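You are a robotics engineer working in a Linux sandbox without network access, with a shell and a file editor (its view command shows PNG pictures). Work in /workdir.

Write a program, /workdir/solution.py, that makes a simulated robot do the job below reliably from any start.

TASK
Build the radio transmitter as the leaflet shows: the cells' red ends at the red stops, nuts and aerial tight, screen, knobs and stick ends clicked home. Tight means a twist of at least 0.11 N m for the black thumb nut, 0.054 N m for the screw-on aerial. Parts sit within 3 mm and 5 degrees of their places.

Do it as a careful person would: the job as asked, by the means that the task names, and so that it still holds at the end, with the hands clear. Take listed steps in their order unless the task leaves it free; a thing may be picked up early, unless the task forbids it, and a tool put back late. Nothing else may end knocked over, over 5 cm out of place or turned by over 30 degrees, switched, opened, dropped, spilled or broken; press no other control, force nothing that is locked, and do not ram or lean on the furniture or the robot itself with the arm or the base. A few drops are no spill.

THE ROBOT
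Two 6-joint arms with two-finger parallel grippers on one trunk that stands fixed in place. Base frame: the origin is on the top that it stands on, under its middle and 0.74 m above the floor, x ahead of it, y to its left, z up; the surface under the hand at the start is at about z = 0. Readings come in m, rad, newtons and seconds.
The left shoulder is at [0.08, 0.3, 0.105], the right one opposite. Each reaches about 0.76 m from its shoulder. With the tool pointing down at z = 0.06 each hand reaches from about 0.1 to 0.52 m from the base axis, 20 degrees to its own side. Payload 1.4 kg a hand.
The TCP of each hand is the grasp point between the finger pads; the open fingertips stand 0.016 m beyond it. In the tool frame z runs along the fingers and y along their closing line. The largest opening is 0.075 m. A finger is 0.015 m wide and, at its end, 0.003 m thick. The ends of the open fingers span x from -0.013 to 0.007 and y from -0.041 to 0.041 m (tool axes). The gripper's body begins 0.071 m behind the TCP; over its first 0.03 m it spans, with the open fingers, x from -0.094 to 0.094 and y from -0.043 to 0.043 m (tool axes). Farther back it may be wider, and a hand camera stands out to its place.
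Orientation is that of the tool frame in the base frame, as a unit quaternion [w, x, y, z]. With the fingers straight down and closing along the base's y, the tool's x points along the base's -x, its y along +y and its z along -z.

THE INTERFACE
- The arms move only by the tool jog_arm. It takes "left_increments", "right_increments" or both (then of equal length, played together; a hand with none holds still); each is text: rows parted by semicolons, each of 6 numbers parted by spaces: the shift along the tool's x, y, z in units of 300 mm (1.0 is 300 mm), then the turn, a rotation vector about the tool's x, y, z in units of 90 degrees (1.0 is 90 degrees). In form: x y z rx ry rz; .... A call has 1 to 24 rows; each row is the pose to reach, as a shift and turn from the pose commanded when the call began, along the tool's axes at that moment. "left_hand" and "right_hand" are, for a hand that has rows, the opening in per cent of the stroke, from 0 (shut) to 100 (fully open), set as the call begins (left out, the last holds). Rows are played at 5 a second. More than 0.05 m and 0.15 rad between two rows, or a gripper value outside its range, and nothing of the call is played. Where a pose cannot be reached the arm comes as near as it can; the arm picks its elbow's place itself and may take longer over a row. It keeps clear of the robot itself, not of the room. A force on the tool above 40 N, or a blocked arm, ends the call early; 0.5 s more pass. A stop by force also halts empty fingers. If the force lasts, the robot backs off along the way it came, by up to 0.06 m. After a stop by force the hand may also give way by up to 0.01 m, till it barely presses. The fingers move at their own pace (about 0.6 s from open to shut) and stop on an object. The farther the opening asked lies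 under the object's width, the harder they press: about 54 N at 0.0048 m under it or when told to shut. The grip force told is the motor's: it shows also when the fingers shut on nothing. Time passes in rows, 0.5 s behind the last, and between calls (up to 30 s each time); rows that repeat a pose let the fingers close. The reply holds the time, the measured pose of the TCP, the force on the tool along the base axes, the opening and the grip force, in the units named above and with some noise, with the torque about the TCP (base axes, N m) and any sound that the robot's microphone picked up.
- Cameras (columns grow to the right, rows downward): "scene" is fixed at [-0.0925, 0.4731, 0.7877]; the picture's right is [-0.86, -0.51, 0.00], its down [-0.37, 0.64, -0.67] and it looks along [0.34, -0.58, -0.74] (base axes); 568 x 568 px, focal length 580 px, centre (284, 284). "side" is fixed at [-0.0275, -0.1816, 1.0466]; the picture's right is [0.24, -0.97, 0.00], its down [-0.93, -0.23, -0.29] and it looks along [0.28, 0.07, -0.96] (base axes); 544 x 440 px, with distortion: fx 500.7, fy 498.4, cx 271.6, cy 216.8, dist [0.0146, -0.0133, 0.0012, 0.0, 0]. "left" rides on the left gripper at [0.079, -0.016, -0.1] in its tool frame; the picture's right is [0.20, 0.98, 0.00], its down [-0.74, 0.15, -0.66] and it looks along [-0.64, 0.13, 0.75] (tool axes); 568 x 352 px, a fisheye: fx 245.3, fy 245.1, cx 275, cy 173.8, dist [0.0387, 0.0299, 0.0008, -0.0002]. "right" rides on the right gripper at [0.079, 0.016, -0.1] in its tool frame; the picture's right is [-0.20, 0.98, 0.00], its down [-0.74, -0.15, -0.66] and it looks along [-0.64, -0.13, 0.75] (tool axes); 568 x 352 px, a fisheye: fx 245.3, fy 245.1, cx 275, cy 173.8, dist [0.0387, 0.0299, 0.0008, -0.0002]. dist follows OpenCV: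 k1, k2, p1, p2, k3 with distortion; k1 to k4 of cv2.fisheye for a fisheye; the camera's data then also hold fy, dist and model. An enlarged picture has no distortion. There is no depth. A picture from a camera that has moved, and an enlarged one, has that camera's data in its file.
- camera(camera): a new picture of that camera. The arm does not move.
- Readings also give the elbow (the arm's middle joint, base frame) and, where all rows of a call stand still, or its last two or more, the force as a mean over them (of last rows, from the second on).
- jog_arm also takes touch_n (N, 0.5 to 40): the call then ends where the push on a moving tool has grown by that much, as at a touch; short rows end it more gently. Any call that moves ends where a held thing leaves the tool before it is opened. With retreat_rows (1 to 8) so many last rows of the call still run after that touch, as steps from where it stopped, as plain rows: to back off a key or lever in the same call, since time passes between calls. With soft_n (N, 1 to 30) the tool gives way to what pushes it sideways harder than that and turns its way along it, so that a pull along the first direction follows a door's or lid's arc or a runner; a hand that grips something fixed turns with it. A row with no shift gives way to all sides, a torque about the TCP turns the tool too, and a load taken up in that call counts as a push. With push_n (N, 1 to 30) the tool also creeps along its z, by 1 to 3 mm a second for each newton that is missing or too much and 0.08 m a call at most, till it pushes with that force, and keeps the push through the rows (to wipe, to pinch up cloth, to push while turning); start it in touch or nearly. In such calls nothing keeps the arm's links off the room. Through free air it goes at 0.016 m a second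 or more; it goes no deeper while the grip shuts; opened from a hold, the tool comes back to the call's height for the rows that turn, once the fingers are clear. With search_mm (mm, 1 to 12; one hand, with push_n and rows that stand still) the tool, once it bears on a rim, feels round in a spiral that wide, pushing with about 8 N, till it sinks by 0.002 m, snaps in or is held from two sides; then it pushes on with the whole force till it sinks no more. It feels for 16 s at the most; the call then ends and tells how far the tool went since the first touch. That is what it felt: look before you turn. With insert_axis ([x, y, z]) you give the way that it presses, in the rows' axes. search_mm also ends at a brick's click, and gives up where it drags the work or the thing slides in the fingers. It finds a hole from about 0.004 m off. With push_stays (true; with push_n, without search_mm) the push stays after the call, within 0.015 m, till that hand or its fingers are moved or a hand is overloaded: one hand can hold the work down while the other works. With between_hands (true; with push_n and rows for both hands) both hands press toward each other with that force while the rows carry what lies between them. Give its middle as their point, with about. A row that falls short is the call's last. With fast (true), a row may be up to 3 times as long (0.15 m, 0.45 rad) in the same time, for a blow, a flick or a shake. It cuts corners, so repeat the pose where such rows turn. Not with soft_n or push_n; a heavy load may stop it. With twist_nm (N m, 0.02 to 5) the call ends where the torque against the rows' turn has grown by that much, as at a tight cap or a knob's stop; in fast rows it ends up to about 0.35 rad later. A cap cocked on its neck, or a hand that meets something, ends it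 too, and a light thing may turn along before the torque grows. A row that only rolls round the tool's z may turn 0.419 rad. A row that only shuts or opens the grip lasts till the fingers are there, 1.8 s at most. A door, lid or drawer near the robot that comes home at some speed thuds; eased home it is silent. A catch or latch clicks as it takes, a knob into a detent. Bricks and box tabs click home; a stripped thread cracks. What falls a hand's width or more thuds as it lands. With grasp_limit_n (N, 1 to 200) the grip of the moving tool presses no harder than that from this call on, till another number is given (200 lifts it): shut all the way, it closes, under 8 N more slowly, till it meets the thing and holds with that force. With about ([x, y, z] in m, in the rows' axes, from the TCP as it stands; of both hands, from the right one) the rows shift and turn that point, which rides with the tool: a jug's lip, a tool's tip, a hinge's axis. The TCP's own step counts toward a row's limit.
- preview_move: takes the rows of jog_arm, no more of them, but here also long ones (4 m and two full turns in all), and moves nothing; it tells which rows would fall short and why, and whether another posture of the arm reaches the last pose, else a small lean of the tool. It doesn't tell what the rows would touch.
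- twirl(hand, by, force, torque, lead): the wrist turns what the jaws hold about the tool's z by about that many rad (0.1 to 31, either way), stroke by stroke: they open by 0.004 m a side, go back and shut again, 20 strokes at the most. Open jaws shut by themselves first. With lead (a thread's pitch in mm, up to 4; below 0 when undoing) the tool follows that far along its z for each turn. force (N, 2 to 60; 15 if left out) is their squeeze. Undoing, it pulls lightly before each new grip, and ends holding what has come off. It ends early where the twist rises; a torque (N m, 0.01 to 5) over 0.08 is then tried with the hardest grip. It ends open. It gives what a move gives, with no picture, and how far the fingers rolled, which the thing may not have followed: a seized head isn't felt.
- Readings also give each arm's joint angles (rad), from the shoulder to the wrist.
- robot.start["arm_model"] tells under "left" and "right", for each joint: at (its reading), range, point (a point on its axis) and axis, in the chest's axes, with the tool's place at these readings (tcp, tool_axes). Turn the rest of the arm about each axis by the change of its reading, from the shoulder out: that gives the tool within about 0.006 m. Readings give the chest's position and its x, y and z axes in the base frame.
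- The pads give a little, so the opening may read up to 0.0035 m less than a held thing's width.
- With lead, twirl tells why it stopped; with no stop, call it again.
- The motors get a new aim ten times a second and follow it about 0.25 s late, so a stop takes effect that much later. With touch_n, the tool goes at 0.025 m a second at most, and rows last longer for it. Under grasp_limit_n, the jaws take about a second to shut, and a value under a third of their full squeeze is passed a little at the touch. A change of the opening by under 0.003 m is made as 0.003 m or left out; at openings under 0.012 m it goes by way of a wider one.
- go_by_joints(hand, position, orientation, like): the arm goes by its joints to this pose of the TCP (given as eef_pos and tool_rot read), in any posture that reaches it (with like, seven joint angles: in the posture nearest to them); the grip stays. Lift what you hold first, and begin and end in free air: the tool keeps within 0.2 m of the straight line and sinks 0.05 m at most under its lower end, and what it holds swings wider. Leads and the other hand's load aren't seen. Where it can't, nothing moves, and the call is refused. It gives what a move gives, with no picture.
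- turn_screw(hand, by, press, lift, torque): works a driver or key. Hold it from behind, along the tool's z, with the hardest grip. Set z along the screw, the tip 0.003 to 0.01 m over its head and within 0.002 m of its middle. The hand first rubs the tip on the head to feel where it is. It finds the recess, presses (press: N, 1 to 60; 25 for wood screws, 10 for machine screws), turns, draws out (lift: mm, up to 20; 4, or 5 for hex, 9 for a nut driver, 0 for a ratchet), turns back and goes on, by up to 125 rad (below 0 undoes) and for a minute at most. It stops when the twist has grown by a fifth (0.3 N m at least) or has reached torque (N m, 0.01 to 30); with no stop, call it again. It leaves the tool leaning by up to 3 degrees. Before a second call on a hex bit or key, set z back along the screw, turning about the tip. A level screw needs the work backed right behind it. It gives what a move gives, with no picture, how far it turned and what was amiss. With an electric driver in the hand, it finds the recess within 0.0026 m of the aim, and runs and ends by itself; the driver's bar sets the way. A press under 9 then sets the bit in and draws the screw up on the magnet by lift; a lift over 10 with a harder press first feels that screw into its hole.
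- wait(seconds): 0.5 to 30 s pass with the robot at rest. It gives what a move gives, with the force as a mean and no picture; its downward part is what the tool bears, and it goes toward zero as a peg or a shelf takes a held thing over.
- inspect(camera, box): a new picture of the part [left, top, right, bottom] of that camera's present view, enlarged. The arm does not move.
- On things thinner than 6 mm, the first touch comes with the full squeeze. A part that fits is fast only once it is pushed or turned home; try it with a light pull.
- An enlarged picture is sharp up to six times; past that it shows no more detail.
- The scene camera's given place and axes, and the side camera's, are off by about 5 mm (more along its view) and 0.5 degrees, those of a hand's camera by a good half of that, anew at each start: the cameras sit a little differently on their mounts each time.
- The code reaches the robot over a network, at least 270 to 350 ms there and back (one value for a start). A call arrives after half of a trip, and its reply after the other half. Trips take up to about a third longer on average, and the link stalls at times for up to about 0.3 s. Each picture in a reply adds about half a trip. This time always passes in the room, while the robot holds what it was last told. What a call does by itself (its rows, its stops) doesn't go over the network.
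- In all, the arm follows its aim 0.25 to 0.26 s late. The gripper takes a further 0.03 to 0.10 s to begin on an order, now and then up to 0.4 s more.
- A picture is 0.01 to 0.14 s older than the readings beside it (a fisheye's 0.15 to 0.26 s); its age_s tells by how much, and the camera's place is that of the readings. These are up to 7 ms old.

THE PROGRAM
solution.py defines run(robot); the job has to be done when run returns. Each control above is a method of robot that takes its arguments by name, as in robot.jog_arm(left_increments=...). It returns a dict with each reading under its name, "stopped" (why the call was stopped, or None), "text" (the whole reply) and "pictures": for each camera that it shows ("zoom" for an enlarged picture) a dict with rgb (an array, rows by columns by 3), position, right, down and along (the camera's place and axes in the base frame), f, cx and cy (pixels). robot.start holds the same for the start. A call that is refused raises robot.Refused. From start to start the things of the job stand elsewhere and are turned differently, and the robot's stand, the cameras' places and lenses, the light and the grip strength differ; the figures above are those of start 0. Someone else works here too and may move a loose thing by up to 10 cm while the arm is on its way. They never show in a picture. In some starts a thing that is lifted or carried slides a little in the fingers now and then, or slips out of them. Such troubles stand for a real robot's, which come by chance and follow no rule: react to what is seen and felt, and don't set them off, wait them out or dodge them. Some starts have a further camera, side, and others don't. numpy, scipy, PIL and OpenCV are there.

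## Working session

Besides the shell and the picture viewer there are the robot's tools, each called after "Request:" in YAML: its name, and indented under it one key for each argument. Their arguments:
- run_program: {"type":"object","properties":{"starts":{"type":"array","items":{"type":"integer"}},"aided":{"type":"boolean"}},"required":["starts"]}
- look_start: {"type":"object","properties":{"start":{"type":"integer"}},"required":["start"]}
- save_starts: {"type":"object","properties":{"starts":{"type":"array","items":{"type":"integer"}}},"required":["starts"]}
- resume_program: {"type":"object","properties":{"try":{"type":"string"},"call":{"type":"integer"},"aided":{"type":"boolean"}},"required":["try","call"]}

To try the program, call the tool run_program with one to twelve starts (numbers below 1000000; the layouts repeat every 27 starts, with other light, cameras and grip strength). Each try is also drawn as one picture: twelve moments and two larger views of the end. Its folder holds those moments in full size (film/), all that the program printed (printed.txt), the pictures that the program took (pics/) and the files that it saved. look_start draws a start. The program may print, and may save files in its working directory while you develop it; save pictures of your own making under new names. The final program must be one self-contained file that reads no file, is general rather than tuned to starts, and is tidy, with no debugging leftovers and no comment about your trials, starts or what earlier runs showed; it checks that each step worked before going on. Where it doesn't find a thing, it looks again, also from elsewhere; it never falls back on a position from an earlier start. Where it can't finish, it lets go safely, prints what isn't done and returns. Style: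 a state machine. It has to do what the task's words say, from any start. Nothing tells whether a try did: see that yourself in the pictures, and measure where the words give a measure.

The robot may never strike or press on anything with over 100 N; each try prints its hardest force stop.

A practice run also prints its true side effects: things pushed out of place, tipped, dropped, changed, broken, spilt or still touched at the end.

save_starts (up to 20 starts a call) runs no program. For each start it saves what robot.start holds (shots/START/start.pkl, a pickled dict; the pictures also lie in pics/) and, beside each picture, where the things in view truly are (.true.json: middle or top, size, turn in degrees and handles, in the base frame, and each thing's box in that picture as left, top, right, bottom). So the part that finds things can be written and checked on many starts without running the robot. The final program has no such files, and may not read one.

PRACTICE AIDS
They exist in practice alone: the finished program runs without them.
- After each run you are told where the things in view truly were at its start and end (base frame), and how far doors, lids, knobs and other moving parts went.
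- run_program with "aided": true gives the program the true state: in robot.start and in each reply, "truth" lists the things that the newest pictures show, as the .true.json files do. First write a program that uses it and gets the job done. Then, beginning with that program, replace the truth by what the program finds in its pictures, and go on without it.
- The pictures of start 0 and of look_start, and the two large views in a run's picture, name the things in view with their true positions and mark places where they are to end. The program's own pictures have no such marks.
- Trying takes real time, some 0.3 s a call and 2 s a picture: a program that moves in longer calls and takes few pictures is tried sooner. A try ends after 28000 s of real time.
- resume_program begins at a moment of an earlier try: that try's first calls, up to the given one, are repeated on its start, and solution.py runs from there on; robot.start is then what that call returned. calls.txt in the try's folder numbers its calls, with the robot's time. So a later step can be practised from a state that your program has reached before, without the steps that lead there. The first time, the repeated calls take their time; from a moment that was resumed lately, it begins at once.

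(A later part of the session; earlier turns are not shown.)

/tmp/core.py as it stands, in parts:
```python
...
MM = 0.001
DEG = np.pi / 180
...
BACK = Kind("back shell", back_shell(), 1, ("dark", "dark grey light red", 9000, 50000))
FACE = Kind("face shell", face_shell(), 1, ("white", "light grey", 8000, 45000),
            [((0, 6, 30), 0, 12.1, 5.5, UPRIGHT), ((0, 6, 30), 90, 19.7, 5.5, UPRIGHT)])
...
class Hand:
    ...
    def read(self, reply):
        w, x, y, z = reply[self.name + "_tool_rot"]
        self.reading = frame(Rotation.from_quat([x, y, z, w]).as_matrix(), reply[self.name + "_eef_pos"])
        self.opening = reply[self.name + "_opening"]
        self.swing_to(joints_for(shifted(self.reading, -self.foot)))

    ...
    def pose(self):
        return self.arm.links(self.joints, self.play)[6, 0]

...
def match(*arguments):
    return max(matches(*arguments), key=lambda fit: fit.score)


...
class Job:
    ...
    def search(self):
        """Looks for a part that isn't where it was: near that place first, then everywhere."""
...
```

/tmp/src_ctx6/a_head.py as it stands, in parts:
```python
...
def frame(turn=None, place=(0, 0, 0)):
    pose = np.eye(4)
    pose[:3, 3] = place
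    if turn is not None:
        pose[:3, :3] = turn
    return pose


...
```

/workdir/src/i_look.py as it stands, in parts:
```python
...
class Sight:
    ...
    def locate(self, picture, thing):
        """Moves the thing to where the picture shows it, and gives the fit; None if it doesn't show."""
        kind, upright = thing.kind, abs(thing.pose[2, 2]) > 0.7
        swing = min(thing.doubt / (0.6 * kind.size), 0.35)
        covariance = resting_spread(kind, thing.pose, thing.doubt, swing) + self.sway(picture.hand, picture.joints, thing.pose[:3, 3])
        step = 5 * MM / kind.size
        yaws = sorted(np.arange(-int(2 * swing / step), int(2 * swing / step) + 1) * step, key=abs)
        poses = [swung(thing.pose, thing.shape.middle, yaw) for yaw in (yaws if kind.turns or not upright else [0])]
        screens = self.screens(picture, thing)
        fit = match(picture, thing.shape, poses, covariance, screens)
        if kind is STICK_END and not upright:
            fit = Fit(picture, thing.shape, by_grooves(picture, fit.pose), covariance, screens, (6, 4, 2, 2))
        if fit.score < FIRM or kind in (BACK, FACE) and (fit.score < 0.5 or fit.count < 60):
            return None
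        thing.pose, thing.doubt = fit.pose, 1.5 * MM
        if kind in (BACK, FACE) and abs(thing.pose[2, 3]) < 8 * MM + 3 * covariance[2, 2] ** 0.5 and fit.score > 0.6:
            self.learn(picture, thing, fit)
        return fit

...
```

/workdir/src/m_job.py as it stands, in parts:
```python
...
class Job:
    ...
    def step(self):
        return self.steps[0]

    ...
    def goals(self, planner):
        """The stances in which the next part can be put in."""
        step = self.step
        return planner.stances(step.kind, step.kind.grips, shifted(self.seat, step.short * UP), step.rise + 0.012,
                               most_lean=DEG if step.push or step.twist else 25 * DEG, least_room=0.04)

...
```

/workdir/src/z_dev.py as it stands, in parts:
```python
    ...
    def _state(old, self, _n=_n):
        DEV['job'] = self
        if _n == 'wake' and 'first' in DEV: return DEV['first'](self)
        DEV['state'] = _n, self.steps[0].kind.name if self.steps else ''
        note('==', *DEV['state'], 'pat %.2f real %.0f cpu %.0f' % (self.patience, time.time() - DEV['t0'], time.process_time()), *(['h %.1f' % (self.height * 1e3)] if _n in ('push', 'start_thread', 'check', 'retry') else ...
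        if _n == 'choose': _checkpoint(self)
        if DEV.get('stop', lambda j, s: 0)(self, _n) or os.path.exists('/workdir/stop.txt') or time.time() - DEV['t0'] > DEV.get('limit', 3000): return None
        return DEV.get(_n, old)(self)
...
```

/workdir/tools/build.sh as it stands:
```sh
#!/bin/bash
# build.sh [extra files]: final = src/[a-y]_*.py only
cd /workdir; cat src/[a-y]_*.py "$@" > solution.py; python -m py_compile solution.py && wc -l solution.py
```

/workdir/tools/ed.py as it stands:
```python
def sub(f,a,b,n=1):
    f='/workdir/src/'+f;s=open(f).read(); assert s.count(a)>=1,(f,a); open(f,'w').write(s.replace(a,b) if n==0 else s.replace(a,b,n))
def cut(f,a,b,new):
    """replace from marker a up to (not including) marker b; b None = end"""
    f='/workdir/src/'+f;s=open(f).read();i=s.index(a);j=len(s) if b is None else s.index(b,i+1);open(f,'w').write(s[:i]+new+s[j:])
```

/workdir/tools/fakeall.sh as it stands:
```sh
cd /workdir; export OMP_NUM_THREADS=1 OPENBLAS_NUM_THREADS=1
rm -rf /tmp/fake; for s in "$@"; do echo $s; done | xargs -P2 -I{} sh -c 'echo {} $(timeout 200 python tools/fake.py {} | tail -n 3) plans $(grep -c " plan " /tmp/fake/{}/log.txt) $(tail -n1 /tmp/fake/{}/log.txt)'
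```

```bash
cd /workdir; PYTHONPATH=tools python - <<'EOF'
from ed import *
sub('m_job.py','most_lean=DEG if step.push or step.twist else 25 * DEG','most_lean=(10 if step.push or step.twist else 25) * DEG')
sub('i_look.py','''        thing.pose, thing.doubt = fit.pose, 1.5 * MM
        if kind in (BACK, FACE) and abs(thing.pose[2, 3]) < 8 * MM + 3 * covariance[2, 2] ** 0.5 and fit.score > 0.6:
''','''        on_table = thing.pose[2, 3] < 9 * MM and abs(fit.pose[2, 3]) < 8 * MM + 3 * covariance[2, 2] ** 0.5
        thing.pose, thing.doubt = fit.pose, 1.5 * MM
        if kind in (BACK, FACE) and on_table and fit.score > 0.6:
''')
EOF
grep -n "plan face" /tmp/fake/9/log.txt | cut -c1-200; n=$(grep -n "== carry face" /tmp/fake/9/log.txt | head -1 | cut -d: -f1); sed -n "$n,+32p" /tmp/fake/9/log.txt | cut -c1-170; sed -n 120,202p src/e_arm.py
```

```text
393: 370  516.6 plan face shell [0.38 0.29 0.02] 10 0.0s [('left', 0, '', 12, 26, 0.05, array([0.38, 0.29, 0.  ])), ('left', 0, '', 12, 26, 0.24, array([0.38, 0.09, 0.02]))]
477: 446  604.4 plan face shell [0.37 0.31 0.  ] 5 0.0s [('left', -20, '', 20, 34, 0.36, array([0.37, 0.31, 0.  ])), ('left', -20, '', 20, 34, 0.17, array([0.38, 0.09, 0.02]))]
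 380  527.8 == carry face shell pat 0.97 real 22 cpu 23
 381  532.0    travel left 6 q [-0.55 -0.16  2.04  1.29  0.01 -1.84] left [-0.  0. -0. -0. -0. -0.]
 382  532.0  pic 106 locate back shell True 0.8 100 moved [ 0. -0.  0.  0. -0.  0.] z -0.0 tilt 0.00
 383  534.4    travel left 4 q [-0.44  0.4   1.44  1.32  0.01 -1.73] left [-0.  0. -0. -0. -0. -0.]
 384  534.4  pic 107 load face shell True 0.8 off [ 0.  0. -0. -0.  0. -0.] 
 384  534.4 == align face shell pat 0.97 real 22 cpu 23
 385  535.4    glide [  0.33  -0.14 -19.83] left [-0.06 -0.1  -0.    0.    0.   -0.02]
 386  535.4  pic 108 load face shell True 0.8 off [ 0.  0.  0. -0.  0.  0.] 
 386  535.4 == insert face shell pat 0.97 real 22 cpu 23
 387  536.8    glide [-0.07 -0.1  -4.86] left [-0.01 -0.71 -2.28 -0.07 -0.19  0.11]
 388  538.4    press 2.5 [ 0.05  0.7  19.09  0.07  0.19 -0.11]
 389  544.0    rub [ 0.05  0.7  19.09  0.07  0.19 -0.11]
 390  544.0  pic 109 load face shell True 0.8 off [-0. -0. -0.  0.  0.  0.] 
 390  544.0 == retry face shell pat 0.97 real 22 cpu 23 h 19.1
 392  546.6    glide [0.   0.   9.91] left [-0. -0.  0. -0.  0.  0.]
 392  546.6 == carry face shell pat 0.92 real 22 cpu 23
 393  549.2    travel left 5 q [-0.54 -0.16  2.06  1.27  0.01 -1.83] left [0. 0. 0. 0. 0. 0.]
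 394  549.2  pic 110 locate back shell True 0.8 100 moved [ 0. -0. -0. -0. -0. -0.] z -0.0 tilt 0.00
 395  551.6    travel left 4 q [-0.44  0.41  1.41  1.35  0.01 -1.72] left [-0. -0. -0.  0.  0.  0.]
 396  551.6  pic 111 load face shell True 0.8 off [-0.  0. -0. -0. -0. -0.] 
 396  551.6 == align face shell pat 0.92 real 22 cpu 24
 397  553.0    glide [  0.23  -1.56 -24.62] left [-0.08 -2.14 -6.94 -0.2  -0.57  0.34]
 398  554.0    glide [-0.08 -2.14 -6.94] left [-0.08 -2.14 -6.94 -0.2  -0.57  0.34]
 399  554.0  pic 112 load face shell True 0.8 off [-0.  0.  0. -0. -0.  0.] 
 400  555.0    glide [-0.08 -2.14 -2.08] left [-0.08 -2.14 -6.94 -0.2  -0.57  0.34]
 401  556.0    glide [ -0.08  -2.14 -11.8 ] left [-0.1  -2.17 -6.94 -0.2  -0.57  0.34]
 402  557.0    glide [-0.1  -2.17 -6.94] left [-0.1  -2.17 -6.94 -0.2  -0.57  0.34]
 403  557.0  pic 113 load face shell True 0.8 off [ 0.  0.  0.  0. -0.  0.] 
 404  558.0    glide [-0.1  -2.17 -2.08] left [-0.08 -2.14 -6.94 -0.2  -0.57  0.34]
 405  559.0    glide [ -0.08  -2.14 -11.8 ] left [-0.1  -2.17 -6.94 -0.2  -0.57  0.34]
 406  560.0    glide [-0.1  -2.17 -6.94] left [-0.1  -2.17 -6.94 -0.2  -0.57  0.34]
 407  560.0  pic 114 load face shell True 0.8 off [-0.  0. -0.  0. -0.  0.] 
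 408  561.0    glide [-0.1  -2.17 -2.08] left [-0.08 -2.14 -6.94 -0.2  -0.57  0.34]
        return give

    def links(self, joints, play=0.0):
        return self.stand() @ chain(joints + self.give(joints, play))

    def joints(self, poses, play=0.0):
        """The motors' angles that bring the tool to true poses."""
        links = joints_for(inverse(self.stand()) @ poses)
        return links - self.give(links - self.give(links), play).reshape(links.shape)

    def rates(self, joints, frames, points):
        """How points that the camera carries along shift and turn with each error."""
        count, tool = len(points), frames[6]
        tips = tool[:, :3, 3] + FINGERTIP * tool[:, :3, 2]
        outer, own = np.tile(np.eye(3)[:, None], (1, count, 1)), tool[:, :3, :3].transpose(2, 0, 1)

        def turning(axes, pivots):
            return np.concatenate([np.cross(axes, points - pivots), axes], 2)

        def shifting(axes):
            return np.concatenate([axes, 0 * axes], 2)

        by_joints = turning(joint_axes(frames), frames[:6, :, :3, 3])
        return np.concatenate([by_joints, by_joints * weight_torques(chain(joints)).T[..., None], shifting(outer),
                               turning(outer[:2], self.foot), shifting(own), turning(own, tips)]).transpose(1, 2, 0)


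class Calibration:
    """Finds the arms' errors from sightings of things that stand upright on the table."""

    def __init__(self, arms):
        self.arms, self.sightings, self.spots = arms, {arm: [] for arm in arms}, []
        self.doubt = np.diag(np.tile(Arm.SPREAD, len(arms)) ** 2)

    def new_spot(self, pose):
        self.spots.append([pose[0, 3], pose[1, 3], heading(pose[:3, 0])])
        return len(self.spots) - 1

    def add(self, arm, joints, play, spot, seen, doubt):
        """Notes a thing's pose and its covariance, both in the camera's frame."""
        self.sightings[arm].append((joints, play, spot, seen, doubt))

    def errors_of(self, arm):
        first = len(Arm.SPREAD) * self.arms.index(arm)
        return np.arange(first, first + len(Arm.SPREAD))

    def doubt_at(self, arm, joints, point):
        """The covariance of a pose at that point, as the arm's camera would report it."""
        rates = arm.rates(joints, arm.links(joints), point[None])[0]
        return rates @ self.doubt[np.ix_(*[self.errors_of(arm)] * 2)] @ rates.T

    def solve(self, rounds=2):
        shared = len(Arm.SPREAD) * len(self.arms)
        for _ in range(rounds):
            prior = np.r_[np.tile(Arm.SPREAD, len(self.arms)) ** -2, np.ones(3 * len(self.spots))]
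            normal, pull = np.diag(prior), np.zeros(len(prior))
            for arm in self.arms:
                own = self.errors_of(arm)
                pull[own] = (Arm.USUAL - arm.errors) * prior[own]
                for spot, rates, weight, miss in self.misses(arm):
                    columns = np.r_[own, shared + 3 * spot + np.arange(3)]
                    rates = np.c_[rates, -np.eye(6)[:, [0, 1, 5]]]
                    weighted = rates.T @ weight / (1 + miss @ weight @ miss / 25)
                    normal[np.ix_(columns, columns)] += weighted @ rates
                    pull[columns] += weighted @ miss
            doubt = np.linalg.inv(normal)
            step, self.doubt = doubt @ pull, doubt[:shared, :shared]
            for arm in self.arms:
                arm.errors = arm.errors + step[self.errors_of(arm)]
            self.spots = list(np.reshape(self.spots, (-1, 3)) + step[shared:].reshape(-1, 3))

    def misses(self, arm):
        if not self.sightings[arm]:
            return []
        joints, play, spots, seen, doubts = map(np.array, zip(*self.sightings[arm]))
        frames = arm.links(joints, play)
        cameras = frames[6] @ arm.camera()
        poses, standing = cameras @ seen, np.array(self.spots)[spots]
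        turns = Rotation.from_rotvec(standing[:, 2:] * UP) * Rotation.from_matrix(poses[:, :3, :3]).inv()
        misses = np.c_[standing * [1, 1, 0] - poses[:, :3, 3], turns.as_rotvec()]
        axes = np.array([both_axes(camera) for camera in cameras])
        weights = np.linalg.inv(axes @ doubts @ axes.transpose(0, 2, 1))
        return zip(spots, arm.rates(joints, frames, poses[:, :3, 3]), weights, misses)
```

```bash
cd /workdir; grep -n -A4 "^def inverse" src/a_head.py; grep -n "\.T @\|\.T)" src/[f-m]_*.py | head
```

```text
50:def inverse(pose):
51-    return frame(pose[:3, :3].T, -pose[:3, :3].T @ pose[:3, 3])
52-
53-
54-def carry(pose, points):
src/i_look.py:135:        self.calibration.add(picture.hand.arm, picture.joints, picture.play, thing.spot, seen, axes.T @ covariance @ axes)
src/j_find.py:81:    ring = hull[(hull @ outward.T).argmax(0)] + outward * 4 * MM * picture.focal[0] / norm(eye)
src/m_job.py:410:        self.spin = frame(before[:3, :3].T @ step.kind.nearest(before, self.leaving.part)[:3, :3])
```

```bash
cd /workdir; PYTHONPATH=tools python - <<'EOF'
from ed import *
sub('a_head.py','''    return frame(pose[:3, :3].T, -pose[:3, :3].T @ pose[:3, 3])''','''    return np.linalg.inv(pose)''')
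EOF
nproc; bash tools/build.sh src/z_dev.py; bash tools/fakeall.sh 2 12 9 0 1 3
```

```text
2
2551 solution.py
12 plans 24 855 1274.6 end real 29 cpu 31
2 plans 26 743 1067.4 end real 47 cpu 48
9 plans 27 753 1068.0 end real 35 cpu 36
0 plans 27 742 1018.2 end real 47 cpu 48
1 plans 25 797 1198.4 end real 34 cpu 34
3 plans 23 860 1374.0 end real 30 cpu 31
```

```bash
cd /workdir; ls runs/015_start15/; sed -i "s/DEV.get('limit', 3000)/DEV.get('limit', 4500)/" src/z_dev.py; bash tools/build.sh src/z_dev.py; cat > tools/sumlog.py <<'EOF'
"""sumlog.py run... : one line per step with what was out of the ordinary"""
import sys,re,glob
AB=dict(choose='c',approach='a',grasp='g',set_down='d',carry='C',align='A',insert='I',push='P',start_thread='S',run_down='r',tighten='T',check='k')
for arg in sys.argv[1:]:
  for run in sorted(glob.glob(f'/workdir/runs/{arg}*')):
    out=[];cur=None;line=''
    for l in open(run+'/log.txt'):
        m=re.match(r'\s*(\d+)\s+([\d.]+) == (\w+) (.*?) ?pat ([-\d.]+) real (\d+)(.*)',l)
        if m:
            n,t,st,name,pat,real,rest=m.groups()
            if name!=cur or (st=='choose' and pat=='1.00'):
                out.append(line);line=f'{n}:{name[:7]} ';cur=name
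            line+=AB.get(st,f'[{st}]')
            h=re.search(r'h ([-\d.]+)',rest)
            if h and st in('check','retry'): line+=f'({h.group(1)})'
        elif 'NOGO' in l: line+='!nogo'
        elif 'ORACLE' in l: line+='!orc'
        elif 'REFUSED' in l: line+='!REF'
        elif 'STOP' in l and 'torque grew' not in l: line+='!STOP'+l.split()[0]
        elif 'heard' in l and 'snap' not in l: line+='!'+l.split('heard:')[1].split('|')[0].strip()[:14]
        elif '   rub' in l: line+='~'
        elif ' load ' in l and 'False' in l: line+='?L'
        elif ' locate ' in l and 'False' in l: line+='?'
        elif ' plan ' in l and l.rstrip().endswith('None'): line+='!noplan'
        elif 'seated?' in l:
            v=[float(x) for x in re.findall(r'-?\d+\.\d*',l.split('seated?')[1])];
            if v[0]<.55 or max(map(abs,v[1:3]))>1.3 or abs(v[3])>2.5 or max(map(abs,v[4:]))>2.5: line+='{%.2f %s}'%(v[0],' '.join('%.1f'%x for x in v[1:]))
        elif 'Traceback' in l: line+=' TRACEBACK'
        elif ' end real' in l: line+=' '+l.strip()
    out.append(line);print(run.split('/')[-1],' | '.join(o for o in out if o));print('   ',open(run+'/printed.txt').read()[-300:].strip())
EOF
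python tools/sumlog.py 015
```

```text
calls.txt
ck
film
film.png
fits
log.txt
pics
printed.txt
solution.py
2551 solution.py
015_start15 390:thumb n cagCAISrTk(-1.8) | 449:thumb n cagdcagCAISrTk(-1.0){0.83 2.0 -0.9 1.9 -0.1 1.8 -1.2} | 507:aerial cagdcagCAISrTk(1.4) | 641: c[withdraw] 642 1273.9 end real 1235 cpu 19
    
```

Request:
run_program:
  starts: [15,9,4,13]
  aided: true

```text
start 15: the program ran to its end; ended at 1726 s after 889 calls; force stops 0; side effects: none; picture: runs/016_start15/film.png
truly, at the start (base frame, m): transmitter back shell middle [0.187, 0.13, 0.026], turned 24.0 degrees; transmitter face shell middle [0.419, 0.337, 0.019], turned 94.0 degrees; main board middle [0.382, 0.577, 0.019], turned 164.0 degrees; radio module middle [0.158, -0.171, 0.023], turned -13.0 degrees; red stick gimbal middle [0.375, 0.068, 0.025], turned -119.0 degrees; toggle unit middle [0.472, 0.121, 0.026], turned -47.0 degrees; green round cell middle [0.243, -0.05, 0.013], turned -103.0 degrees; blue stick gimbal middle [0.222, 0.477, 0.025], turned 176.0 degrees; toggle unit middle [0.174, -0.012, 0.026], turned -95.0 degrees; green round cell middle [0.29, -0.061, 0.013], turned -103.0 degrees; display screen middle [0.375, -0.008, 0.01], turned -122.0 degrees; black thumb nut middle [0.42, -0.15, 0.009], turned -9.0 degrees; silver stick end middle [0.154, -0.074, 0.007], turned 113.0 degrees; yellow knob middle [0.463, 0.047, 0.008], turned 57.0 degrees; black thumb nut middle [0.387, -0.208, 0.009], turned -12.0 degrees; silver stick end middle [0.355, -0.288, 0.007], turned -173.0 degrees
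truly, at the end (base frame, m): transmitter back shell middle [0.183, 0.129, 0.026], turned 26.0 degrees; transmitter face shell middle [0.184, 0.129, 0.037], turned 26.0 degrees; main board middle [0.195, 0.103, 0.033], turned 27.0 degrees; radio module middle [0.16, 0.174, 0.027], turned -155.0 degrees; red stick gimbal middle [0.14, 0.123, 0.029], turned 116.0 degrees; toggle unit middle [0.213, 0.202, 0.03], turned -63.0 degrees; green round cell middle [0.176, 0.063, 0.02], turned 26.0 degrees; blue stick gimbal middle [0.214, 0.16, 0.029], turned 116.0 degrees; toggle unit middle [0.107, 0.149, 0.03], turned -64.0 degrees; green round cell middle [0.239, 0.095, 0.02], turned 26.0 degrees; display screen middle [0.195, 0.103, 0.026], turned 26.0 degrees; black thumb nut middle [0.118, 0.093, 0.05], turned 30.0 degrees; silver stick end middle [0.14, 0.123, 0.056], turned 11.0 degrees; yellow knob middle [0.147, 0.079, 0.049], turned 47.0 degrees; black thumb nut middle [0.251, 0.159, 0.05], turned 91.0 degrees; silver stick end middle [0.214, 0.16, 0.056], turned 6.0 degrees

start 9: the program ran to its end; ended at 1670 s after 897 calls; force stops 0; side effects: tx nut right is still touched; picture: runs/016_start9/film.png
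truly, at the start (base frame, m): transmitter back shell middle [0.382, 0.091, 0.026], turned -16.0 degrees; transmitter face shell middle [0.38, 0.293, 0.019], turned -94.0 degrees; main board middle [0.535, 0.445, 0.019], turned -48.0 degrees; radio module middle [0.508, -0.259, 0.023], turned -172.0 degrees; red stick gimbal middle [0.166, 0.161, 0.025], turned 173.0 degrees; toggle unit middle [0.11, -0.006, 0.026], turned 83.0 degrees; green round cell middle [0.282, -0.135, 0.009], turned 174.0 degrees; blue stick gimbal middle [0.247, 0.45, 0.025], turned 51.0 degrees; toggle unit middle [0.364, -0.194, 0.026], turned -53.0 degrees; green round cell middle [0.282, -0.059, 0.013], turned -95.0 degrees; display screen middle [0.388, -0.052, 0.01], turned 65.0 degrees; black thumb nut middle [0.19, -0.146, 0.009], turned 125.0 degrees; silver stick end middle [0.286, -0.271, 0.007], turned 117.0 degrees; yellow knob middle [0.454, -0.117, 0.008], turned -83.0 degrees; black thumb nut middle [0.273, -0.226, 0.009], turned -24.0 degrees; silver stick end middle [0.228, -0.204, 0.007], turned 154.0 degrees
truly, at the end (base frame, m): transmitter back shell middle [0.284, 0.299, 0.112], turned 23.0 degrees; transmitter face shell middle [0.278, 0.295, 0.121], turned 24.0 degrees; main board middle [0.292, 0.271, 0.116], turned 23.0 degrees; radio module middle [0.261, 0.345, 0.114], turned 23.0 degrees; red stick gimbal middle [0.248, 0.298, 0.086], turned -64.0 degrees; toggle unit middle [0.298, 0.362, 0.158], turned -64.0 degrees; green round cell middle [0.335, 0.261, 0.129], turned 23.0 degrees; blue stick gimbal middle [0.304, 0.323, 0.143], turned 116.0 degrees; toggle unit middle [0.218, 0.326, 0.076], turned 23.0 degrees; green round cell middle [0.287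, 0.24, 0.081], turned 24.0 degrees; display screen middle [0.295, 0.273, 0.111], turned 23.0 degrees; black thumb nut middle [0.221, 0.267, 0.079], turned 118.0 degrees; silver stick end middle [0.286, -0.271, 0.007], turned 117.0 degrees; yellow knob middle [0.454, -0.117, 0.008], turned -83.0 degrees; black thumb nut middle [0.32, 0.31, 0.182], turned -81.0 degrees; silver stick end middle [0.228, -0.204, 0.007], turned 154.0 degrees
Not done: thumb nut, knob, knob, stick end, stick end, aerial - the thumb nut could not be put in

start 4: the program ran to its end; ended at 2443 s after 1349 calls; force stops 0; side effects: none; picture: runs/016_start4/film.png
truly, at the start (base frame, m): transmitter back shell middle [0.169, 0.12, 0.026], turned 156.0 degrees; transmitter face shell middle [0.403, 0.257, 0.019], turned 143.0 degrees; main board middle [0.226, 0.448, 0.019], turned 122.0 degrees; radio module middle [0.163, -0.194, 0.023], turned -138.0 degrees; red stick gimbal middle [0.248, 0.282, 0.025], turned 157.0 degrees; toggle unit middle [0.483, -0.039, 0.026], turned -69.0 degrees; green round cell middle [0.18, -0.103, 0.013], turned -67.0 degrees; blue stick gimbal middle [0.327, 0.065, 0.025], turned -81.0 degrees; toggle unit middle [0.2, -0.424, 0.026], turned 11.0 degrees; green round cell middle [0.225, -0.084, 0.013], turned -67.0 degrees; display screen middle [0.344, -0.127, 0.01], turned 17.0 degrees; black thumb nut middle [0.244, -0.21, 0.009], turned -33.0 degrees; silver stick end middle [0.32, -0.307, 0.007], turned -75.0 degrees; yellow knob middle [0.441, -0.046, 0.008], turned 102.0 degrees; black thumb nut middle [0.258, -0.31, 0.009], turned -161.0 degrees; silver stick end middle [0.205, -0.36, 0.007], turned -166.0 degrees
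truly, at the end (base frame, m): transmitter back shell middle [0.19, 0.083, 0.026], turned -179.0 degrees; transmitter face shell middle [0.19, 0.084, 0.037], turned -179.0 degrees; main board middle [0.19, 0.11, 0.033], turned -179.0 degrees; radio module middle [0.191, 0.032, 0.027], turned 179.0 degrees; red stick gimbal middle [0.233, 0.07, 0.029], turned 91.0 degrees; toggle unit middle [0.251, 0.032, 0.03], turned 1.0 degrees; green round cell middle [0.154, 0.137, 0.02], turned -179.0 degrees; blue stick gimbal middle [0.148, 0.068, 0.029], turned -179.0 degrees; toggle unit middle [0.131, 0.03, 0.03], turned 1.0 degrees; green round cell middle [0.224, 0.139, 0.02], turned -179.0 degrees; display screen middle [0.19, 0.11, 0.026], turned -179.0 degrees; black thumb nut middle [0.264, 0.087, 0.05], turned 125.0 degrees; silver stick end middle [0.233, 0.07, 0.056], turned -110.0 degrees; yellow knob middle [0.244, 0.112, 0.049], turned -76.0 degrees; black thumb nut middle [0.115, 0.084, 0.05], turned 172.0 degrees; silver stick end middle [0.148, 0.068, 0.056], turned 71.0 degrees

start 13: the program ran to its end; ended at 715 s after 411 calls; force stops 0; side effects: none; picture: runs/016_start13/film.png
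truly, at the start (base frame, m): transmitter back shell middle [0.202, -0.159, 0.026], turned -160.0 degrees; transmitter face shell middle [0.42, -0.079, 0.019], turned -71.0 degrees; main board middle [0.271, 0.115, 0.019], turned -49.0 degrees; radio module middle [0.381, -0.218, 0.023], turned -161.0 degrees; red stick gimbal middle [0.483, 0.1, 0.025], turned 76.0 degrees; toggle unit middle [0.498, -0.432, 0.026], turned -161.0 degrees; green round cell middle [0.239, -0.315, 0.013], turned 100.0 degrees; blue stick gimbal middle [0.12, -0.009, 0.025], turned -179.0 degrees; toggle unit middle [0.247, -0.579, 0.026], turned -106.0 degrees; green round cell middle [0.332, -0.467, 0.009], turned -143.0 degrees; display screen middle [0.461, -0.232, 0.01], turned 28.0 degrees; black thumb nut middle [0.421, -0.539, 0.009], turned 165.0 degrees; silver stick end middle [0.161, -0.519, 0.007], turned 128.0 degrees; yellow knob middle [0.335, -0.318, 0.008], turned -137.0 degrees; black thumb nut middle [0.262, -0.637, 0.009], turned 175.0 degrees; silver stick end middle [0.077, -0.539, 0.007], turned 157.0 degrees
truly, at the end (base frame, m): transmitter back shell middle [0.202, -0.159, 0.026], turned -160.0 degrees; transmitter face shell middle [0.42, -0.079, 0.019], turned -71.0 degrees; main board middle [0.192, -0.132, 0.033], turned -160.0 degrees; radio module middle [0.22, -0.207, 0.027], turned -160.0 degrees; red stick gimbal middle [0.254, 0.131, 0.025], turned 90.0 degrees; toggle unit middle [0.276, -0.187, 0.03], turned -160.0 degrees; green round cell middle [0.216, -0.095, 0.02], turned -160.0 degrees; blue stick gimbal middle [0.12, -0.009, 0.025], turned -179.0 degrees; green round cell middle [0.149, -0.12, 0.02], turned -160.0 degrees; display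 screen middle [0.192, -0.132, 0.026], turned -160.0 degrees; black thumb nut middle [0.421, -0.539, 0.009], turned 165.0 degrees; silver stick end middle [0.161, -0.519, 0.007], turned 128.0 degrees; yellow knob middle [0.335, -0.318, 0.008], turned -137.0 degrees; black thumb nut middle [0.262, -0.637, 0.009], turned 175.0 degrees; silver stick end middle [0.077, -0.539, 0.007], turned 157.0 degrees; yellow knob middle [0.365, -0.382, 0.008], turned -139.0 degrees
Not done: red gimbal, blue gimbal, face shell, thumb nut, thumb nut, knob, knob, stick end, stick end, aerial - the red gimbal could not be put in
```

```bash
cd /workdir; python tools/sumlog.py 016
```

```text
016_start13 0:board [wake][calibrate][survey] | 124:board cagCAIk(0.2) | 150:screen cagCAIPk(0.3) | 179:cell cagCAIk(5.1) | 206:cell cagCAIk(5.2) | 234:toggle cagdcagCAIk(0.9) | 280:toggle cagCAIk(0.5) | 307:module cagCAIk(1.0) | 333:red gim cacagd[reroute][put_aside]d[reroute][put_aside]d[reroute][put_aside]d[reroute][put_aside]d[reroute][put_aside]d[reroute][put_aside]d[reroute][put_aside]d[reroute][put_aside]d[reroute][put_aside]d[reroute][put_aside]d[reroute][put_aside]d[reroute][put_aside][put_aside]d[put_aside]d[withdraw] 411  715.0 end real 976 cpu 84
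    Not done: red gimbal, blue gimbal, face shell, thumb nut, thumb nut, knob, knob, stick end, stick end, aerial - the red gimbal could not be put in
016_start15 0:board [wake][calibrate][survey] | 88:board cagCAIk(0.3) | 114:screen cagCAIPk(-1.0) | 141:cell cagCAIk(4.0) | 169:cell cagdcagCAIk(4.7) | 218:toggle cagCAIk(-0.0) | 244:toggle cagCAIk(0.9) | 272:module cagdcagCAIk(0.9) | 318:red gim cagCAIk(0.3) | 344:blue gi cagCAIk(0.1) | 372:face sh cagCAIk(0.1) | 402:thumb n cagca?[search]cagCAISrTk(0.6) | 494:thumb n cagdcagCAISrTk(2.7) | 592:knob cagdcagCAIPk(-0.2) | 637:knob cagCAIPk(-4.2) | 670:stick e cagdcagCAIPk(-1.6) | 724:stick e cagdcagdcagCAIPk(-1.8) | 795:aerial cagdcagCAISrTk(-2.7) | 888: c[withdraw] 889 1726.3 end real 2871 cpu 99
    
016_start4 0:board [wake][calibrate][survey] | 118:board cagCAIk(0.2) | 140:screen cagCAIP[retry](0.1)CAIP[retry](0.2)CAIP[retry](0.4)[put_aside]dcagCAIPk(1.8) | 252:cell cagCAIk(5.1) | 277:cell cagdcagCA[retry](62.9)CA[retry](81.9)CA[retry](81.6)[put_aside]d[reroute][put_aside]dcagCAIk(4.6) | 451:toggle cagCAIk(1.6) | 480:toggle cagCA[retry](13.0)CA[retry](13.6)CA[retry](13.6)[put_aside]d[reroute][put_aside]dcagCAIk(0.7) | 594:module cagCAIk(0.4) | 625:red gim ca?[search]cagCAIk(0.6) | 673:blue gi cagCAIk(0.8) | 694:face sh cagCAI~k(0.5) | 723:thumb n cagCAISrTk(1.2) | 799:thumb n cagCAISrTk(2.3) | 903:knob cag!thudC?[track][reroute]CAIPk(-3.3) | 949:knob cagCAIPk(-2.2){0.67 1.9 -1.4 -0.8 -0.4 -0.1 0.3} | 971:stick e ca!nogocagdcagCAI~[retry](10.2)CAIPk(0.1) | 1036:stick e cagdcagdcagCAIPk(-1.5) | 1101:aerial cagdcagdcagCAI~[retry](10.2)CAI~[retry](12.5)CAI~[retry](12.5)[put_aside]dcagCAI~[retry](8.4)CAI~[retry](8.3)CAI~[retry](11.0)[put_aside]dcagCAISrTk(-2.9) | 1348: c[withdraw] 1349 2443.0 end real 4118 cpu 159
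    
016_start9 0:board [wake][calibrate][survey] | 109:board cagcagCAIk(0.0) | 144:screen cagCAIPk(-2.5) | 175:cell cagcagCAIk(5.4) | 212:cell cagdcagCAI~[retry](13.4)CAI~[retry](13.2)CAI~[retry](13.2)[put_aside]dcagCAI~[retry](13.1)CAIk(4.2){0.90 -1.4 0.3 0.9 0.4 0.4 0.2} | 336:toggle cagCAIk(-0.6) | 368:toggle cagCAIk(0.5) | 394:module cagd[recover][search]cagCAIk(0.9) | 448:red gim cagCAIk(0.7) | 480:blue gi cagCAIk(0.6) | 508:face sh cagCAIk(-0.1) | 536:thumb n cagCAISrTk(2.5){0.73 -0.7 1.5 -0.9 0.3 1.7 -0.5} | 610:thumb n cagdcagCAISrTrTrTrTrTrTrTrTrTrTrTrTrTrTrTrTrTrTrTrTrTrTrTrT[withdraw] 897 1669.6 end real 2696 cpu 104
    Not done: thumb nut, knob, knob, stick end, stick end, aerial - the thumb nut could not be put in
```

View /workdir/runs/016_start4/film.png

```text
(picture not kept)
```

```bash
cd /workdir; cat > tools/lg.sh <<'EOF'
# lg.sh run from to [grep -v pattern]
awk -v a=$2 -v b=$3 '$1+0>=a && $1+0<=b' /workdir/runs/$1/log.txt | grep -v "${4:-zzzz}" | sed -E 's/ +/ /g; s/ real [0-9]+ cpu [0-9]+//; s/\[ /[/g; s/ \]/]/g; s/array\(//g; s/; the commanded pose is now the measured one//; s/^ ?([0-9]+) [0-9.]+ /\1 /' | cut -c1-${5:-200}
EOF
bash tools/lg.sh 016_start9 660 730 take_aim
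```

```text
660 pic 143 locate face shell True 0.781 383 moved [0.69 -0.01 -0.47 -0.02 -0.01 0.11] z 18.3 tilt 0.20
661 stroke 2 by -0.00 left [0.23 -0.12 0.82 0.01 -0.12 -0.06]
662 jog_arm left {'left_hand': 0.0} F [-0.1, 1.2, -0.1] T -0.02 op 0.021 55.1 
663 press 8 [-0.19 2.92 -0.37 -0.4 0.18 0.15]
664 stroke 20 by 0.70 left [1.02 -1.67 2.32 -0.47 -0.2 0.16]
665 == run_down thumb nut pat 0.91
666 stroke 4 by -0.70 left [-0.97 -0.53 1.13 0.25 -0.22 0.03]
667 jog_arm left {'twist_nm': 0.08000000000000002, 'left_hand': 0.0} F [3.9, -1.3, 3.1] T -0.06 op 0.021 54.8 STOP stopped in row 7 (left hand): the torque grew by the amount asked
667 stroke 5 by 0.41 left [0.88 -0.12 0.86 -0.13 -0.09 -16.87]
667 == tighten thumb nut pat 0.91
669 stroke 3 by -0.41 left [-0.05 0.07 0.01 0.26 -0.06 -0.06]
670 pic 144 locate face shell True 0.814 388 moved [0.02 -0.45 0.24 0. -0.06 0.11] z 18.5 tilt 0.26
671 stroke 2 by -0.00 left [-0.36 -0.05 -2.78 0.02 -0.02 0.09]
672 jog_arm left {'left_hand': 0.0} F [1.6, 0.2, 1.0] T -0.05 op 0.021 54.8 
673 press 8 [0.03 2.88 3.01 -0.48 0.32 0.17]
674 stroke 20 by 0.70 left [0.92 -1. -1.07 -0.36 -0.22 0.21]
675 == run_down thumb nut pat 0.87
676 stroke 4 by -0.71 left [-0.97 -0.07 0.7 0.12 0.21 -0.07]
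677 jog_arm left {'twist_nm': 0.08000000000000002, 'left_hand': 0.0} F [3.4, -1.5, 2.6] T -0.03 op 0.021 55.1 STOP stopped in row 6 (left hand): the torque grew by the amount asked
677 stroke 5 by 0.41 left [0.35 -0.15 0.68 -0.23 -0.2 -16.62]
677 == tighten thumb nut pat 0.87
679 stroke 3 by -0.42 left [-0.77 0.54 -0.27 0.18 -0.03 -0.07]
680 pic 145 locate face shell True 0.808 407 moved [0.63 0.05 -0.33 -0.03 0.04 0.27] z 18.2 tilt 0.21
681 stroke 2 by -0.00 left [-0.77 -0.83 -0.16 -0. 0.02 -0.]
682 jog_arm left {'left_hand': 0.0} F [0.2, -0.3, -0.5] T 0.03 op 0.021 55.2 
683 press 8 [-0.03 2.09 0.78 -0.54 0.2 0.1]
684 stroke 20 by 0.70 left [1.33 -0.46 1.57 -0.6 -0.26 0.07]
685 == run_down thumb nut pat 0.83
686 stroke 4 by -0.70 left [-0.76 -0.94 0.13 0.32 0. -0.33]
687 jog_arm left {'twist_nm': 0.08000000000000002, 'left_hand': 0.0} F [1.7, -0.5, 1.7] T -0.02 op 0.021 55.1 STOP stopped in row 5 (left hand): the torque grew by the amount asked
687 stroke 5 by 0.26 left [0.19 -0.43 0.15 -0.24 -0.18 -25.52]
687 == tighten thumb nut pat 0.83
689 stroke 3 by -0.25 left [-0.87 -0.03 0.96 0.15 -0.15 0.16]
690 pic 146 locate face shell True 0.805 399 moved [0.44 0.1 0.13 -0. -0.02 -0.09] z 18.3 tilt 0.23
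691 stroke 2 by -0.00 left [0.05 0.27 -0.3 -0.01 -0. -0.06]
692 jog_arm left {'left_hand': 0.0} F [-1.2, 0.9, -0.7] T -0.03 op 0.021 55.1 
693 press 8 [-0.41 2.8 0.34 -0.38 0.21 0.26]
694 stroke 20 by 0.70 left [0.94 -1.38 1.7 -0.43 -0.09 0.01]
695 == run_down thumb nut pat 0.79
696 stroke 4 by -0.70 left [-1.25 -0.14 0.49 0.24 0.06 -0.06]
697 jog_arm left {'twist_nm': 0.08000000000000002, 'left_hand': 0.0} F [1.5, -0.2, 1.9] T -0.02 op 0.021 54.8 STOP stopped in row 4 (left hand): the torque grew by the amount asked
697 stroke 5 by 0.08 left [-0.48 -0.44 0.81 0.11 -0.36 -35.87]
697 == tighten thumb nut pat 0.79
699 stroke 2 by -0.08 left [1.03 0.05 1.82 0.06 -0.24 0.1]
700 pic 147 locate face shell True 0.796 387 moved [0.36 -0.22 -0.15 0.01 0. 0.05] z 18.1 tilt 0.23
701 stroke 2 by -0.00 left [0.5 -0.81 0.65 0.15 -0.17 -0.04]
702 jog_arm left {'left_hand': 0.0} F [-1.0, 0.9, -0.4] T 0.02 op 0.021 54.9 
703 press 8 [-0.18 2.87 0.1 -0.47 0.13 0.25]
704 stroke 20 by 0.70 left [1.2 -0.94 2.06 -0.64 -0.17 0.24]
705 == run_down thumb nut pat 0.75
706 stroke 4 by -0.70 left [-2.08 0.11 -0.63 0.31 -0.18 -0.12]
707 jog_arm left {'twist_nm': 0.08000000000000002, 'left_hand': 0.0} F [3.5, -1.9, 3.2] T -0.02 op 0.021 54.7 STOP stopped in row 5 (left hand): the torque grew by the amount asked
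707 stroke 5 by 0.15 left [-0.02 -0.2 -0.15 -0.01 -0.51 -32.02]
707 == tighten thumb nut pat 0.75
709 stroke 2 by -0.14 left [-1. 0.21 1.27 -0.1 -0.24 0.12]
710 pic 148 locate face shell True 0.803 408 moved [0.53 0. 0.07 0.03 -0.06 0.07] z 18.2 tilt 0.30
711 stroke 2 by 0.00 left [-0.2 -0.13 1.01 0.01 -0.38 0.19]
712 jog_arm left {'left_hand': 0.0} F [1.6, -0.2, -0.4] T -0.01 op 0.021 55.2 
713 press 8 [-0.31 2.42 -0.57 -0.4 0.43 0.02]
714 stroke 20 by 0.69 left [1.4 -0.67 2.81 -0.56 -0.34 -0.15]
715 == run_down thumb nut pat 0.71
716 stroke 4 by -0.69 left [-0.99 -0.33 0.8 0.18 -0.23 0.19]
717 stroke 5 by 0.70 left [1.42 -0.49 1.01 0.05 -0.34 0.11]
718 stroke 4 by -0.70 left [-0.89 -1.53 0.56 -0.05 0.02 0.02]
719 jog_arm left {'twist_nm': 0.08000000000000002, 'left_hand': 0.0} F [3.3, -1.9, 2.6] T -0.08 op 0.02 55.1 STOP stopped in row 5 (left hand): the torque grew by the amount asked
719 stroke 5 by 0.19 left [-0.43 -2.24 0.67 -0.11 0.01 -29.59]
719 == tighten thumb nut pat 0.71
721 stroke 2 by -0.19 left [-0.37 0.26 0.67 0.2 0.09 0.03]
722 pic 149 locate face shell True 0.789 403 moved [1.46 -0.53 -0.21 -0.02 -0.07 0.07] z 18.0 tilt 0.36
723 stroke 2 by -0.00 left [0.06 0.16 -0.53 0.01 -0.13 -0.07]
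724 jog_arm left {'left_hand': 0.0} F [0.8, 0.2, 1.1] T -0.04 op 0.021 55.0 
725 press 8 [-0.74 2.2 1.16 -0.56 0.34 0.19]
726 stroke 20 by 0.71 left [2.04 -1.09 0.7 -0.33 -0.43 0.54]
727 == run_down thumb nut pat 0.67
728 stroke 4 by -0.71 left [-0.95 -0.34 0.97 0.01 -0.13 0.1]
729 jog_arm left {'twist_nm': 0.08000000000000002, 'left_hand': 0.0} F [2.4, -1.5, 2.6] T -0.04 op 0.021 55.0 STOP stopped in row 5 (left hand): the torque grew by the amount asked
729 stroke 5 by 0.27 left [0.09 -1.96 1.26 -0.09 -0.28 -25.16]
729 == tighten thumb nut pat 0.67
```

```bash
cd /workdir; bash tools/lg.sh 016_start4 878 926 "take_aim"; echo; bash tools/lg.sh 016_start4 155 178 "take_aim"
```

```text
878 stroke 9 by 1.22 left [0.19 2.61 1.02 0.65 0.44 -0.68]
879 stroke 6 by -1.22 left [1.18 -0.51 -0.95 -0.36 0.06 0.06]
880 stroke 9 by 1.22 left [0.22 2.11 0.36 0.6 0.22 -0.68]
881 stroke 6 by -1.23 left [1.09 -0.21 -0.76 -0.32 -0.06 -0.19]
882 stroke 9 by 1.23 left [0.21 2.31 0.44 0.26 0.32 -0.42]
883 stroke 6 by -1.23 left [0.89 0.19 0.11 -0.21 -0.02 -0.09]
884 stroke 9 by 1.23 left [0.79 2.1 1.09 0.48 0.26 -0.67]
885 stroke 6 by -1.22 left [1.56 0.38 0.16 -0.01 0.07 -0.1]
886 jog_arm right {'twist_nm': 0.08000000000000002, 'right_hand': 0.0} F [-1.0, -4.1, -3.4] T -0.1 op 0.021 53.9 STOP stopped in row 5 (right hand): the torque grew by the amount asked
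886 stroke 9 by 0.26 left [-0.76 0.83 0.4 -0.2 0.49 -56.03]
886 == tighten thumb nut pat 0.97
888 stroke 2 by -0.00 left [-0.37 0.22 0.3 -0.09 0.14 -0.12]
889 pic 173 locate face shell True 0.759 362 moved [-1.39 -3.47 0.23 0. -0.02 -0.61] z 18.5 tilt 0.29
890 stroke 2 by -0.12 left [-1.34 -0.96 0.82 -0.04 -0.14 0.01]
891 jog_arm right {'right_hand': 0.0} F [0.5, 2.4, 2.0] T 0.0 op 0.021 54.1 
892 press 8 [1.79 1.21 -0.57 0.41 1.08 56.25]
893 jog_arm right {'twist_nm': 0.2, 'right_hand': 0.0} F [-0.1, -0.1, 0.1] T -0.09 op 0.021 53.9 STOP stopped in row 7 (right hand): the torque grew by the amount asked
893 stroke 20 by 0.15 left [-1.56 -1.52 1.72 -0.37 0.91 -31.23]
895 stroke 2 by -0.15 left [-0.86 -0.26 0.13 -0.08 -0.02 0.26]
896 jog_arm right {'right_hand': 0.0} F [-0.6, -1.8, -0.4] T -0.04 op 0.02 54.3 
897 press 8 [1.55 0.52 1.05 0.3 1.09 56.03]
898 jog_arm right {'twist_nm': 0.2, 'right_hand': 0.0} F [-2.3, -8.5, -1.6] T -0.08 op 0.02 54.0 STOP stopped in row 4 (right hand): the torque grew by the amount asked
898 stroke 20 by 0.05 left [-2.12 0.37 -0.01 -0.34 0.48 -37.12]
898 == check thumb nut pat 0.93 h 2.3
902 glide [0. 0. 30.] left [-0.91 -4.76 7.22 -1.5 0.32 0.02]
903 pic 174 locate face shell True 0.717 420 moved [-0.14 -2.23 0.13 -0.05 -0.03 0.65] z 18.7 tilt 0.24
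903 seated? thumb nut 0.766 [0.13 0.88 -1.51 -0.44 2.28 -0.1]
903 == choose knob pat 1.00
903 plan knob [0.44 -0.05 0.01] 2 0.0s [('right', 0, '', 18, 32, 0.19, [0.44, -0.05, 0.])), ('right', 0, '', 18, 26, 0.61, [0.23, 0.12, 0.04]))]
903 == approach knob pat 0.97
908 travel right 2 q [1.35 0.89 0.67 1.49 -0.05 0.71] left [303.77 -191.88 -11.74 -2.17 -1.59 102.78]
909 pic 175 locate knob True 0.756 423 moved [2.2 -4.21 0.2 -0.02 -0.05 2.06] z 0.4 tilt 0.09
909 merit 0.84
909 == grasp knob pat 0.97
912 glide [305.51 -195.43 -57.38] left [336.45 -117.39 -36.8 -1.26 -1.43 80.76]
915 jog_arm right {} F [2.7, 3.1, 0.4] T -0.02 op 0.033 0.1 heard: thud
917 glide [336.45 -117.39 -50.8] left [-1.83 1.1 0.91 0.1 0.31 -0.21]
918 glide [-1.83 1.1 0.91] left [-0.97 0.74 0.77 0.08 -0.13 0.05]
919 glide [-0.97 0.74 0.77] left [-0.49 0.35 0.86 0. 0.01 -0.]
920 jog_arm right {'right_hand': 0.0} F [-0.4, -0.6, -1.1] T 0.04 op 0.017 53.9 
921 glide [0. 0. 25.] left [-0.21 -0.36 1.04 -0.11 0.03 0.03]
922 pic 176 load knob True 0.616 off [-2.67 0.13 -0.95 -0.11 -0.31 0.04] SLID
922 == carry knob pat 0.97
923 travel right 5 q [1.29 0.66 1.12 1.3 -0.05 -1.78] left [0.12 1.73 1.76 0.16 -0.17 0.41]
924 pic 177 load knob True 0.65 off [-0.05 -0.02 0.19 -0.03 0.17 0.02] 
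924 pic 177 locate face shell False 0.081 143 moved [0. 0. 0. 0. 0. 0.] z 18.7 tilt 0.24
924 == track knob pat 0.97
925 travel right 2 q [-0.1 -0.1 1.6 1.4 0. -0.5] left [-0.29 -0.47 -0.72 0.18 0.02 -0.08]
926 travel left 1 q [0.29 -0.31 1.92 1.3 0.83 -1.14] left [0.2 -0.71 0.48 -0.42 0.24 -0.16]

155 glide [-52.77 40.79 -12.66] left [-49.05 38.47 -12.42 -0.04 0.09 21.02]
157 glide [-49.05 38.47 -41.95] left [-1.95 2.65 -4.97 0.09 0.75 0.2]
158 glide [-1.95 2.65 -4.97] left [0.44 0.07 -0.75 -0.02 0.19 -0.23]
159 pic 58 load screen True 0.763 off [0.31 -0.04 -0.07 0.01 0.36 -0.1] 
159 pic 58 locate back shell True 0.623 518 moved [0.95 -0.18 -0.12 0.09 -0.04 -0.03] z -0.3 tilt 0.12
159 guide board 0.737 168 [-0.51 0.49 0.15 0.02 0.05 0.03]
160 glide [0.82 0.25 -0.89] left [-0.07 -0.53 0.81 0.04 0.09 -0.32]
161 glide [-0.07 -0.53 0.81] left [-0.04 0.52 0.78 0.07 -0.13 -0.13]
162 glide [-0.04 0.52 0.78] left [-0.36 0.66 1.06 0.02 0.12 0.01]
163 glide [-0.36 0.66 1.06] left [0.64 0.28 1.06 -0.01 0.01 0.07]
163 == insert screen pat 0.97
164 glide [0.63 0.27 -5.] left [-0.36 -0.28 -0.15 -0.04 -0.11 -0.01]
165 glide [-0.36 -0.29 -3.59] left [0.49 -0.53 -1.5 -0.02 0.01 -0.15]
166 glide [0.49 -0.53 -1.5] left [-0.47 -0.4 -1.81 -0.02 0.01 0.12]
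167 press 2.5 [0.08 0.07 1.99 0.04 0.1 -0.13]
167 == push screen pat 0.97 h 2.0
168 press 10 [-0.67 -0.23 0.14 -0.24 0.4 -0.14]
169 press 18 [-0.61 -0.02 0.21 -0.13 0.37 -0.07]
170 press 25 [-0.63 -0.16 0.11 -0.13 0.37 -0.09]
171 press 31 [-0.65 -0.26 0.11 -0.13 0.37 -0.09]
172 press 36 [-0.61 -0.04 0.11 -0.13 0.37 -0.13]
172 == retry screen pat 0.97 h 0.1
174 glide [0. 0. 5.] left [3.32 1.02 -80.34 -10.8 6.94 -1.49]
174 == carry screen pat 0.92
175 travel right 1 q [1.44 0.67 0.77 1.42 0.04 -1.32] left [-0.57 -7.24 -81.82 -11.95 6.95 -1.43]
176 pic 59 load screen True 0.764 off [0.07 0.01 0.08 -0.1 0.16 -0.15] 
176 pic 59 locate back shell True 0.719 700 moved [-0.19 0.13 -0.22 0.01 0. 0.18] z -0.5 tilt 0.12
176 guide board 0.81 595 [0.31 -0. 0.04 0.02 0.04 0.04]
176 == align screen pat 0.92
178 glide [0.36 -7.37 -35.84] left [1. -5.92 -18.13 -7.71 3.85 -0.73]
```

```bash
cd /workdir; bash tools/lg.sh 016_start4 148 157 ; sed -n '150,158p;170,175p;900,909p' runs/016_start4/calls.txt | cut -c1-200
```

```text
148 glide [0.29 -0.13 -13.47] left [0.04 -0.13 0.3 0.04 -0.15 0.09]
149 jog_arm right {'right_hand': 0.0} F [0.1, 0.4, 1.0] T 0.01 op 0.023 54.5 
150 glide [0. 0. 25.] left [0.31 0. 0.73 -0.11 -0.02 -0.01]
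151 pic 56 load screen True 0.749 off [-0.71 -0.53 -1.39 -0.16 -0.02 -0.03] SLID
151 == carry screen pat 0.97
152 travel right 3 q [1.27 0.78 0.87 1.44 -0.05 -1.06] left [-52.05 40.71 -4.44 -0.09 -0.02 22.6]
153 pic 57 load screen True 0.753 off [0.2 -0.03 -0.2 0.05 0.11 -0.15] 
153 pic 57 locate back shell True 0.693 700 moved [0.18 -0.24 0.17 0.02 0.05 0.1] z -0.1 tilt 0.22
153 guide board 0.385 86 [-0.12 -0.27 -0.01 0. -0.01 0.09]
153 == align screen pat 0.97
153 take_aim right sag [-0.04 -0.07 0.13 -0.11 -0.06 0.06]
155 glide [-52.77 40.79 -12.66] left [-49.05 38.47 -12.42 -0.04 0.09 21.02]
155 take_aim right sag [-0.08 -0.16 0.19 -0.11 -0.05 0.12]
157 glide [-49.05 38.47 -41.95] left [-1.95 2.65 -4.97 0.09 0.75 0.2]
150 310.8 s jog_arm
151 311.1 s inspect
152 316.4 s jog_arm
153 316.7 s inspect
154 318.3 s go_by_joints
155 319.3 s jog_arm
156 320.4 s go_by_joints
157 322.2 s jog_arm
158 323.3 s jog_arm
170 337.8 s jog_arm
171 338.9 s jog_arm
172 339.9 s jog_arm
173 341.5 s jog_arm
174 343.2 s jog_arm
175 345.3 s jog_arm
900 1631.2 s jog_arm
901 1632.5 s jog_arm
902 1634.1 s jog_arm
903 1634.5 s inspect
904 1636.1 s go_by_joints
905 1637.1 s jog_arm
906 1637.4 s preview_move
907 1637.8 s preview_move
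908 1639.2 s jog_arm
909 1639.5 s inspect
```

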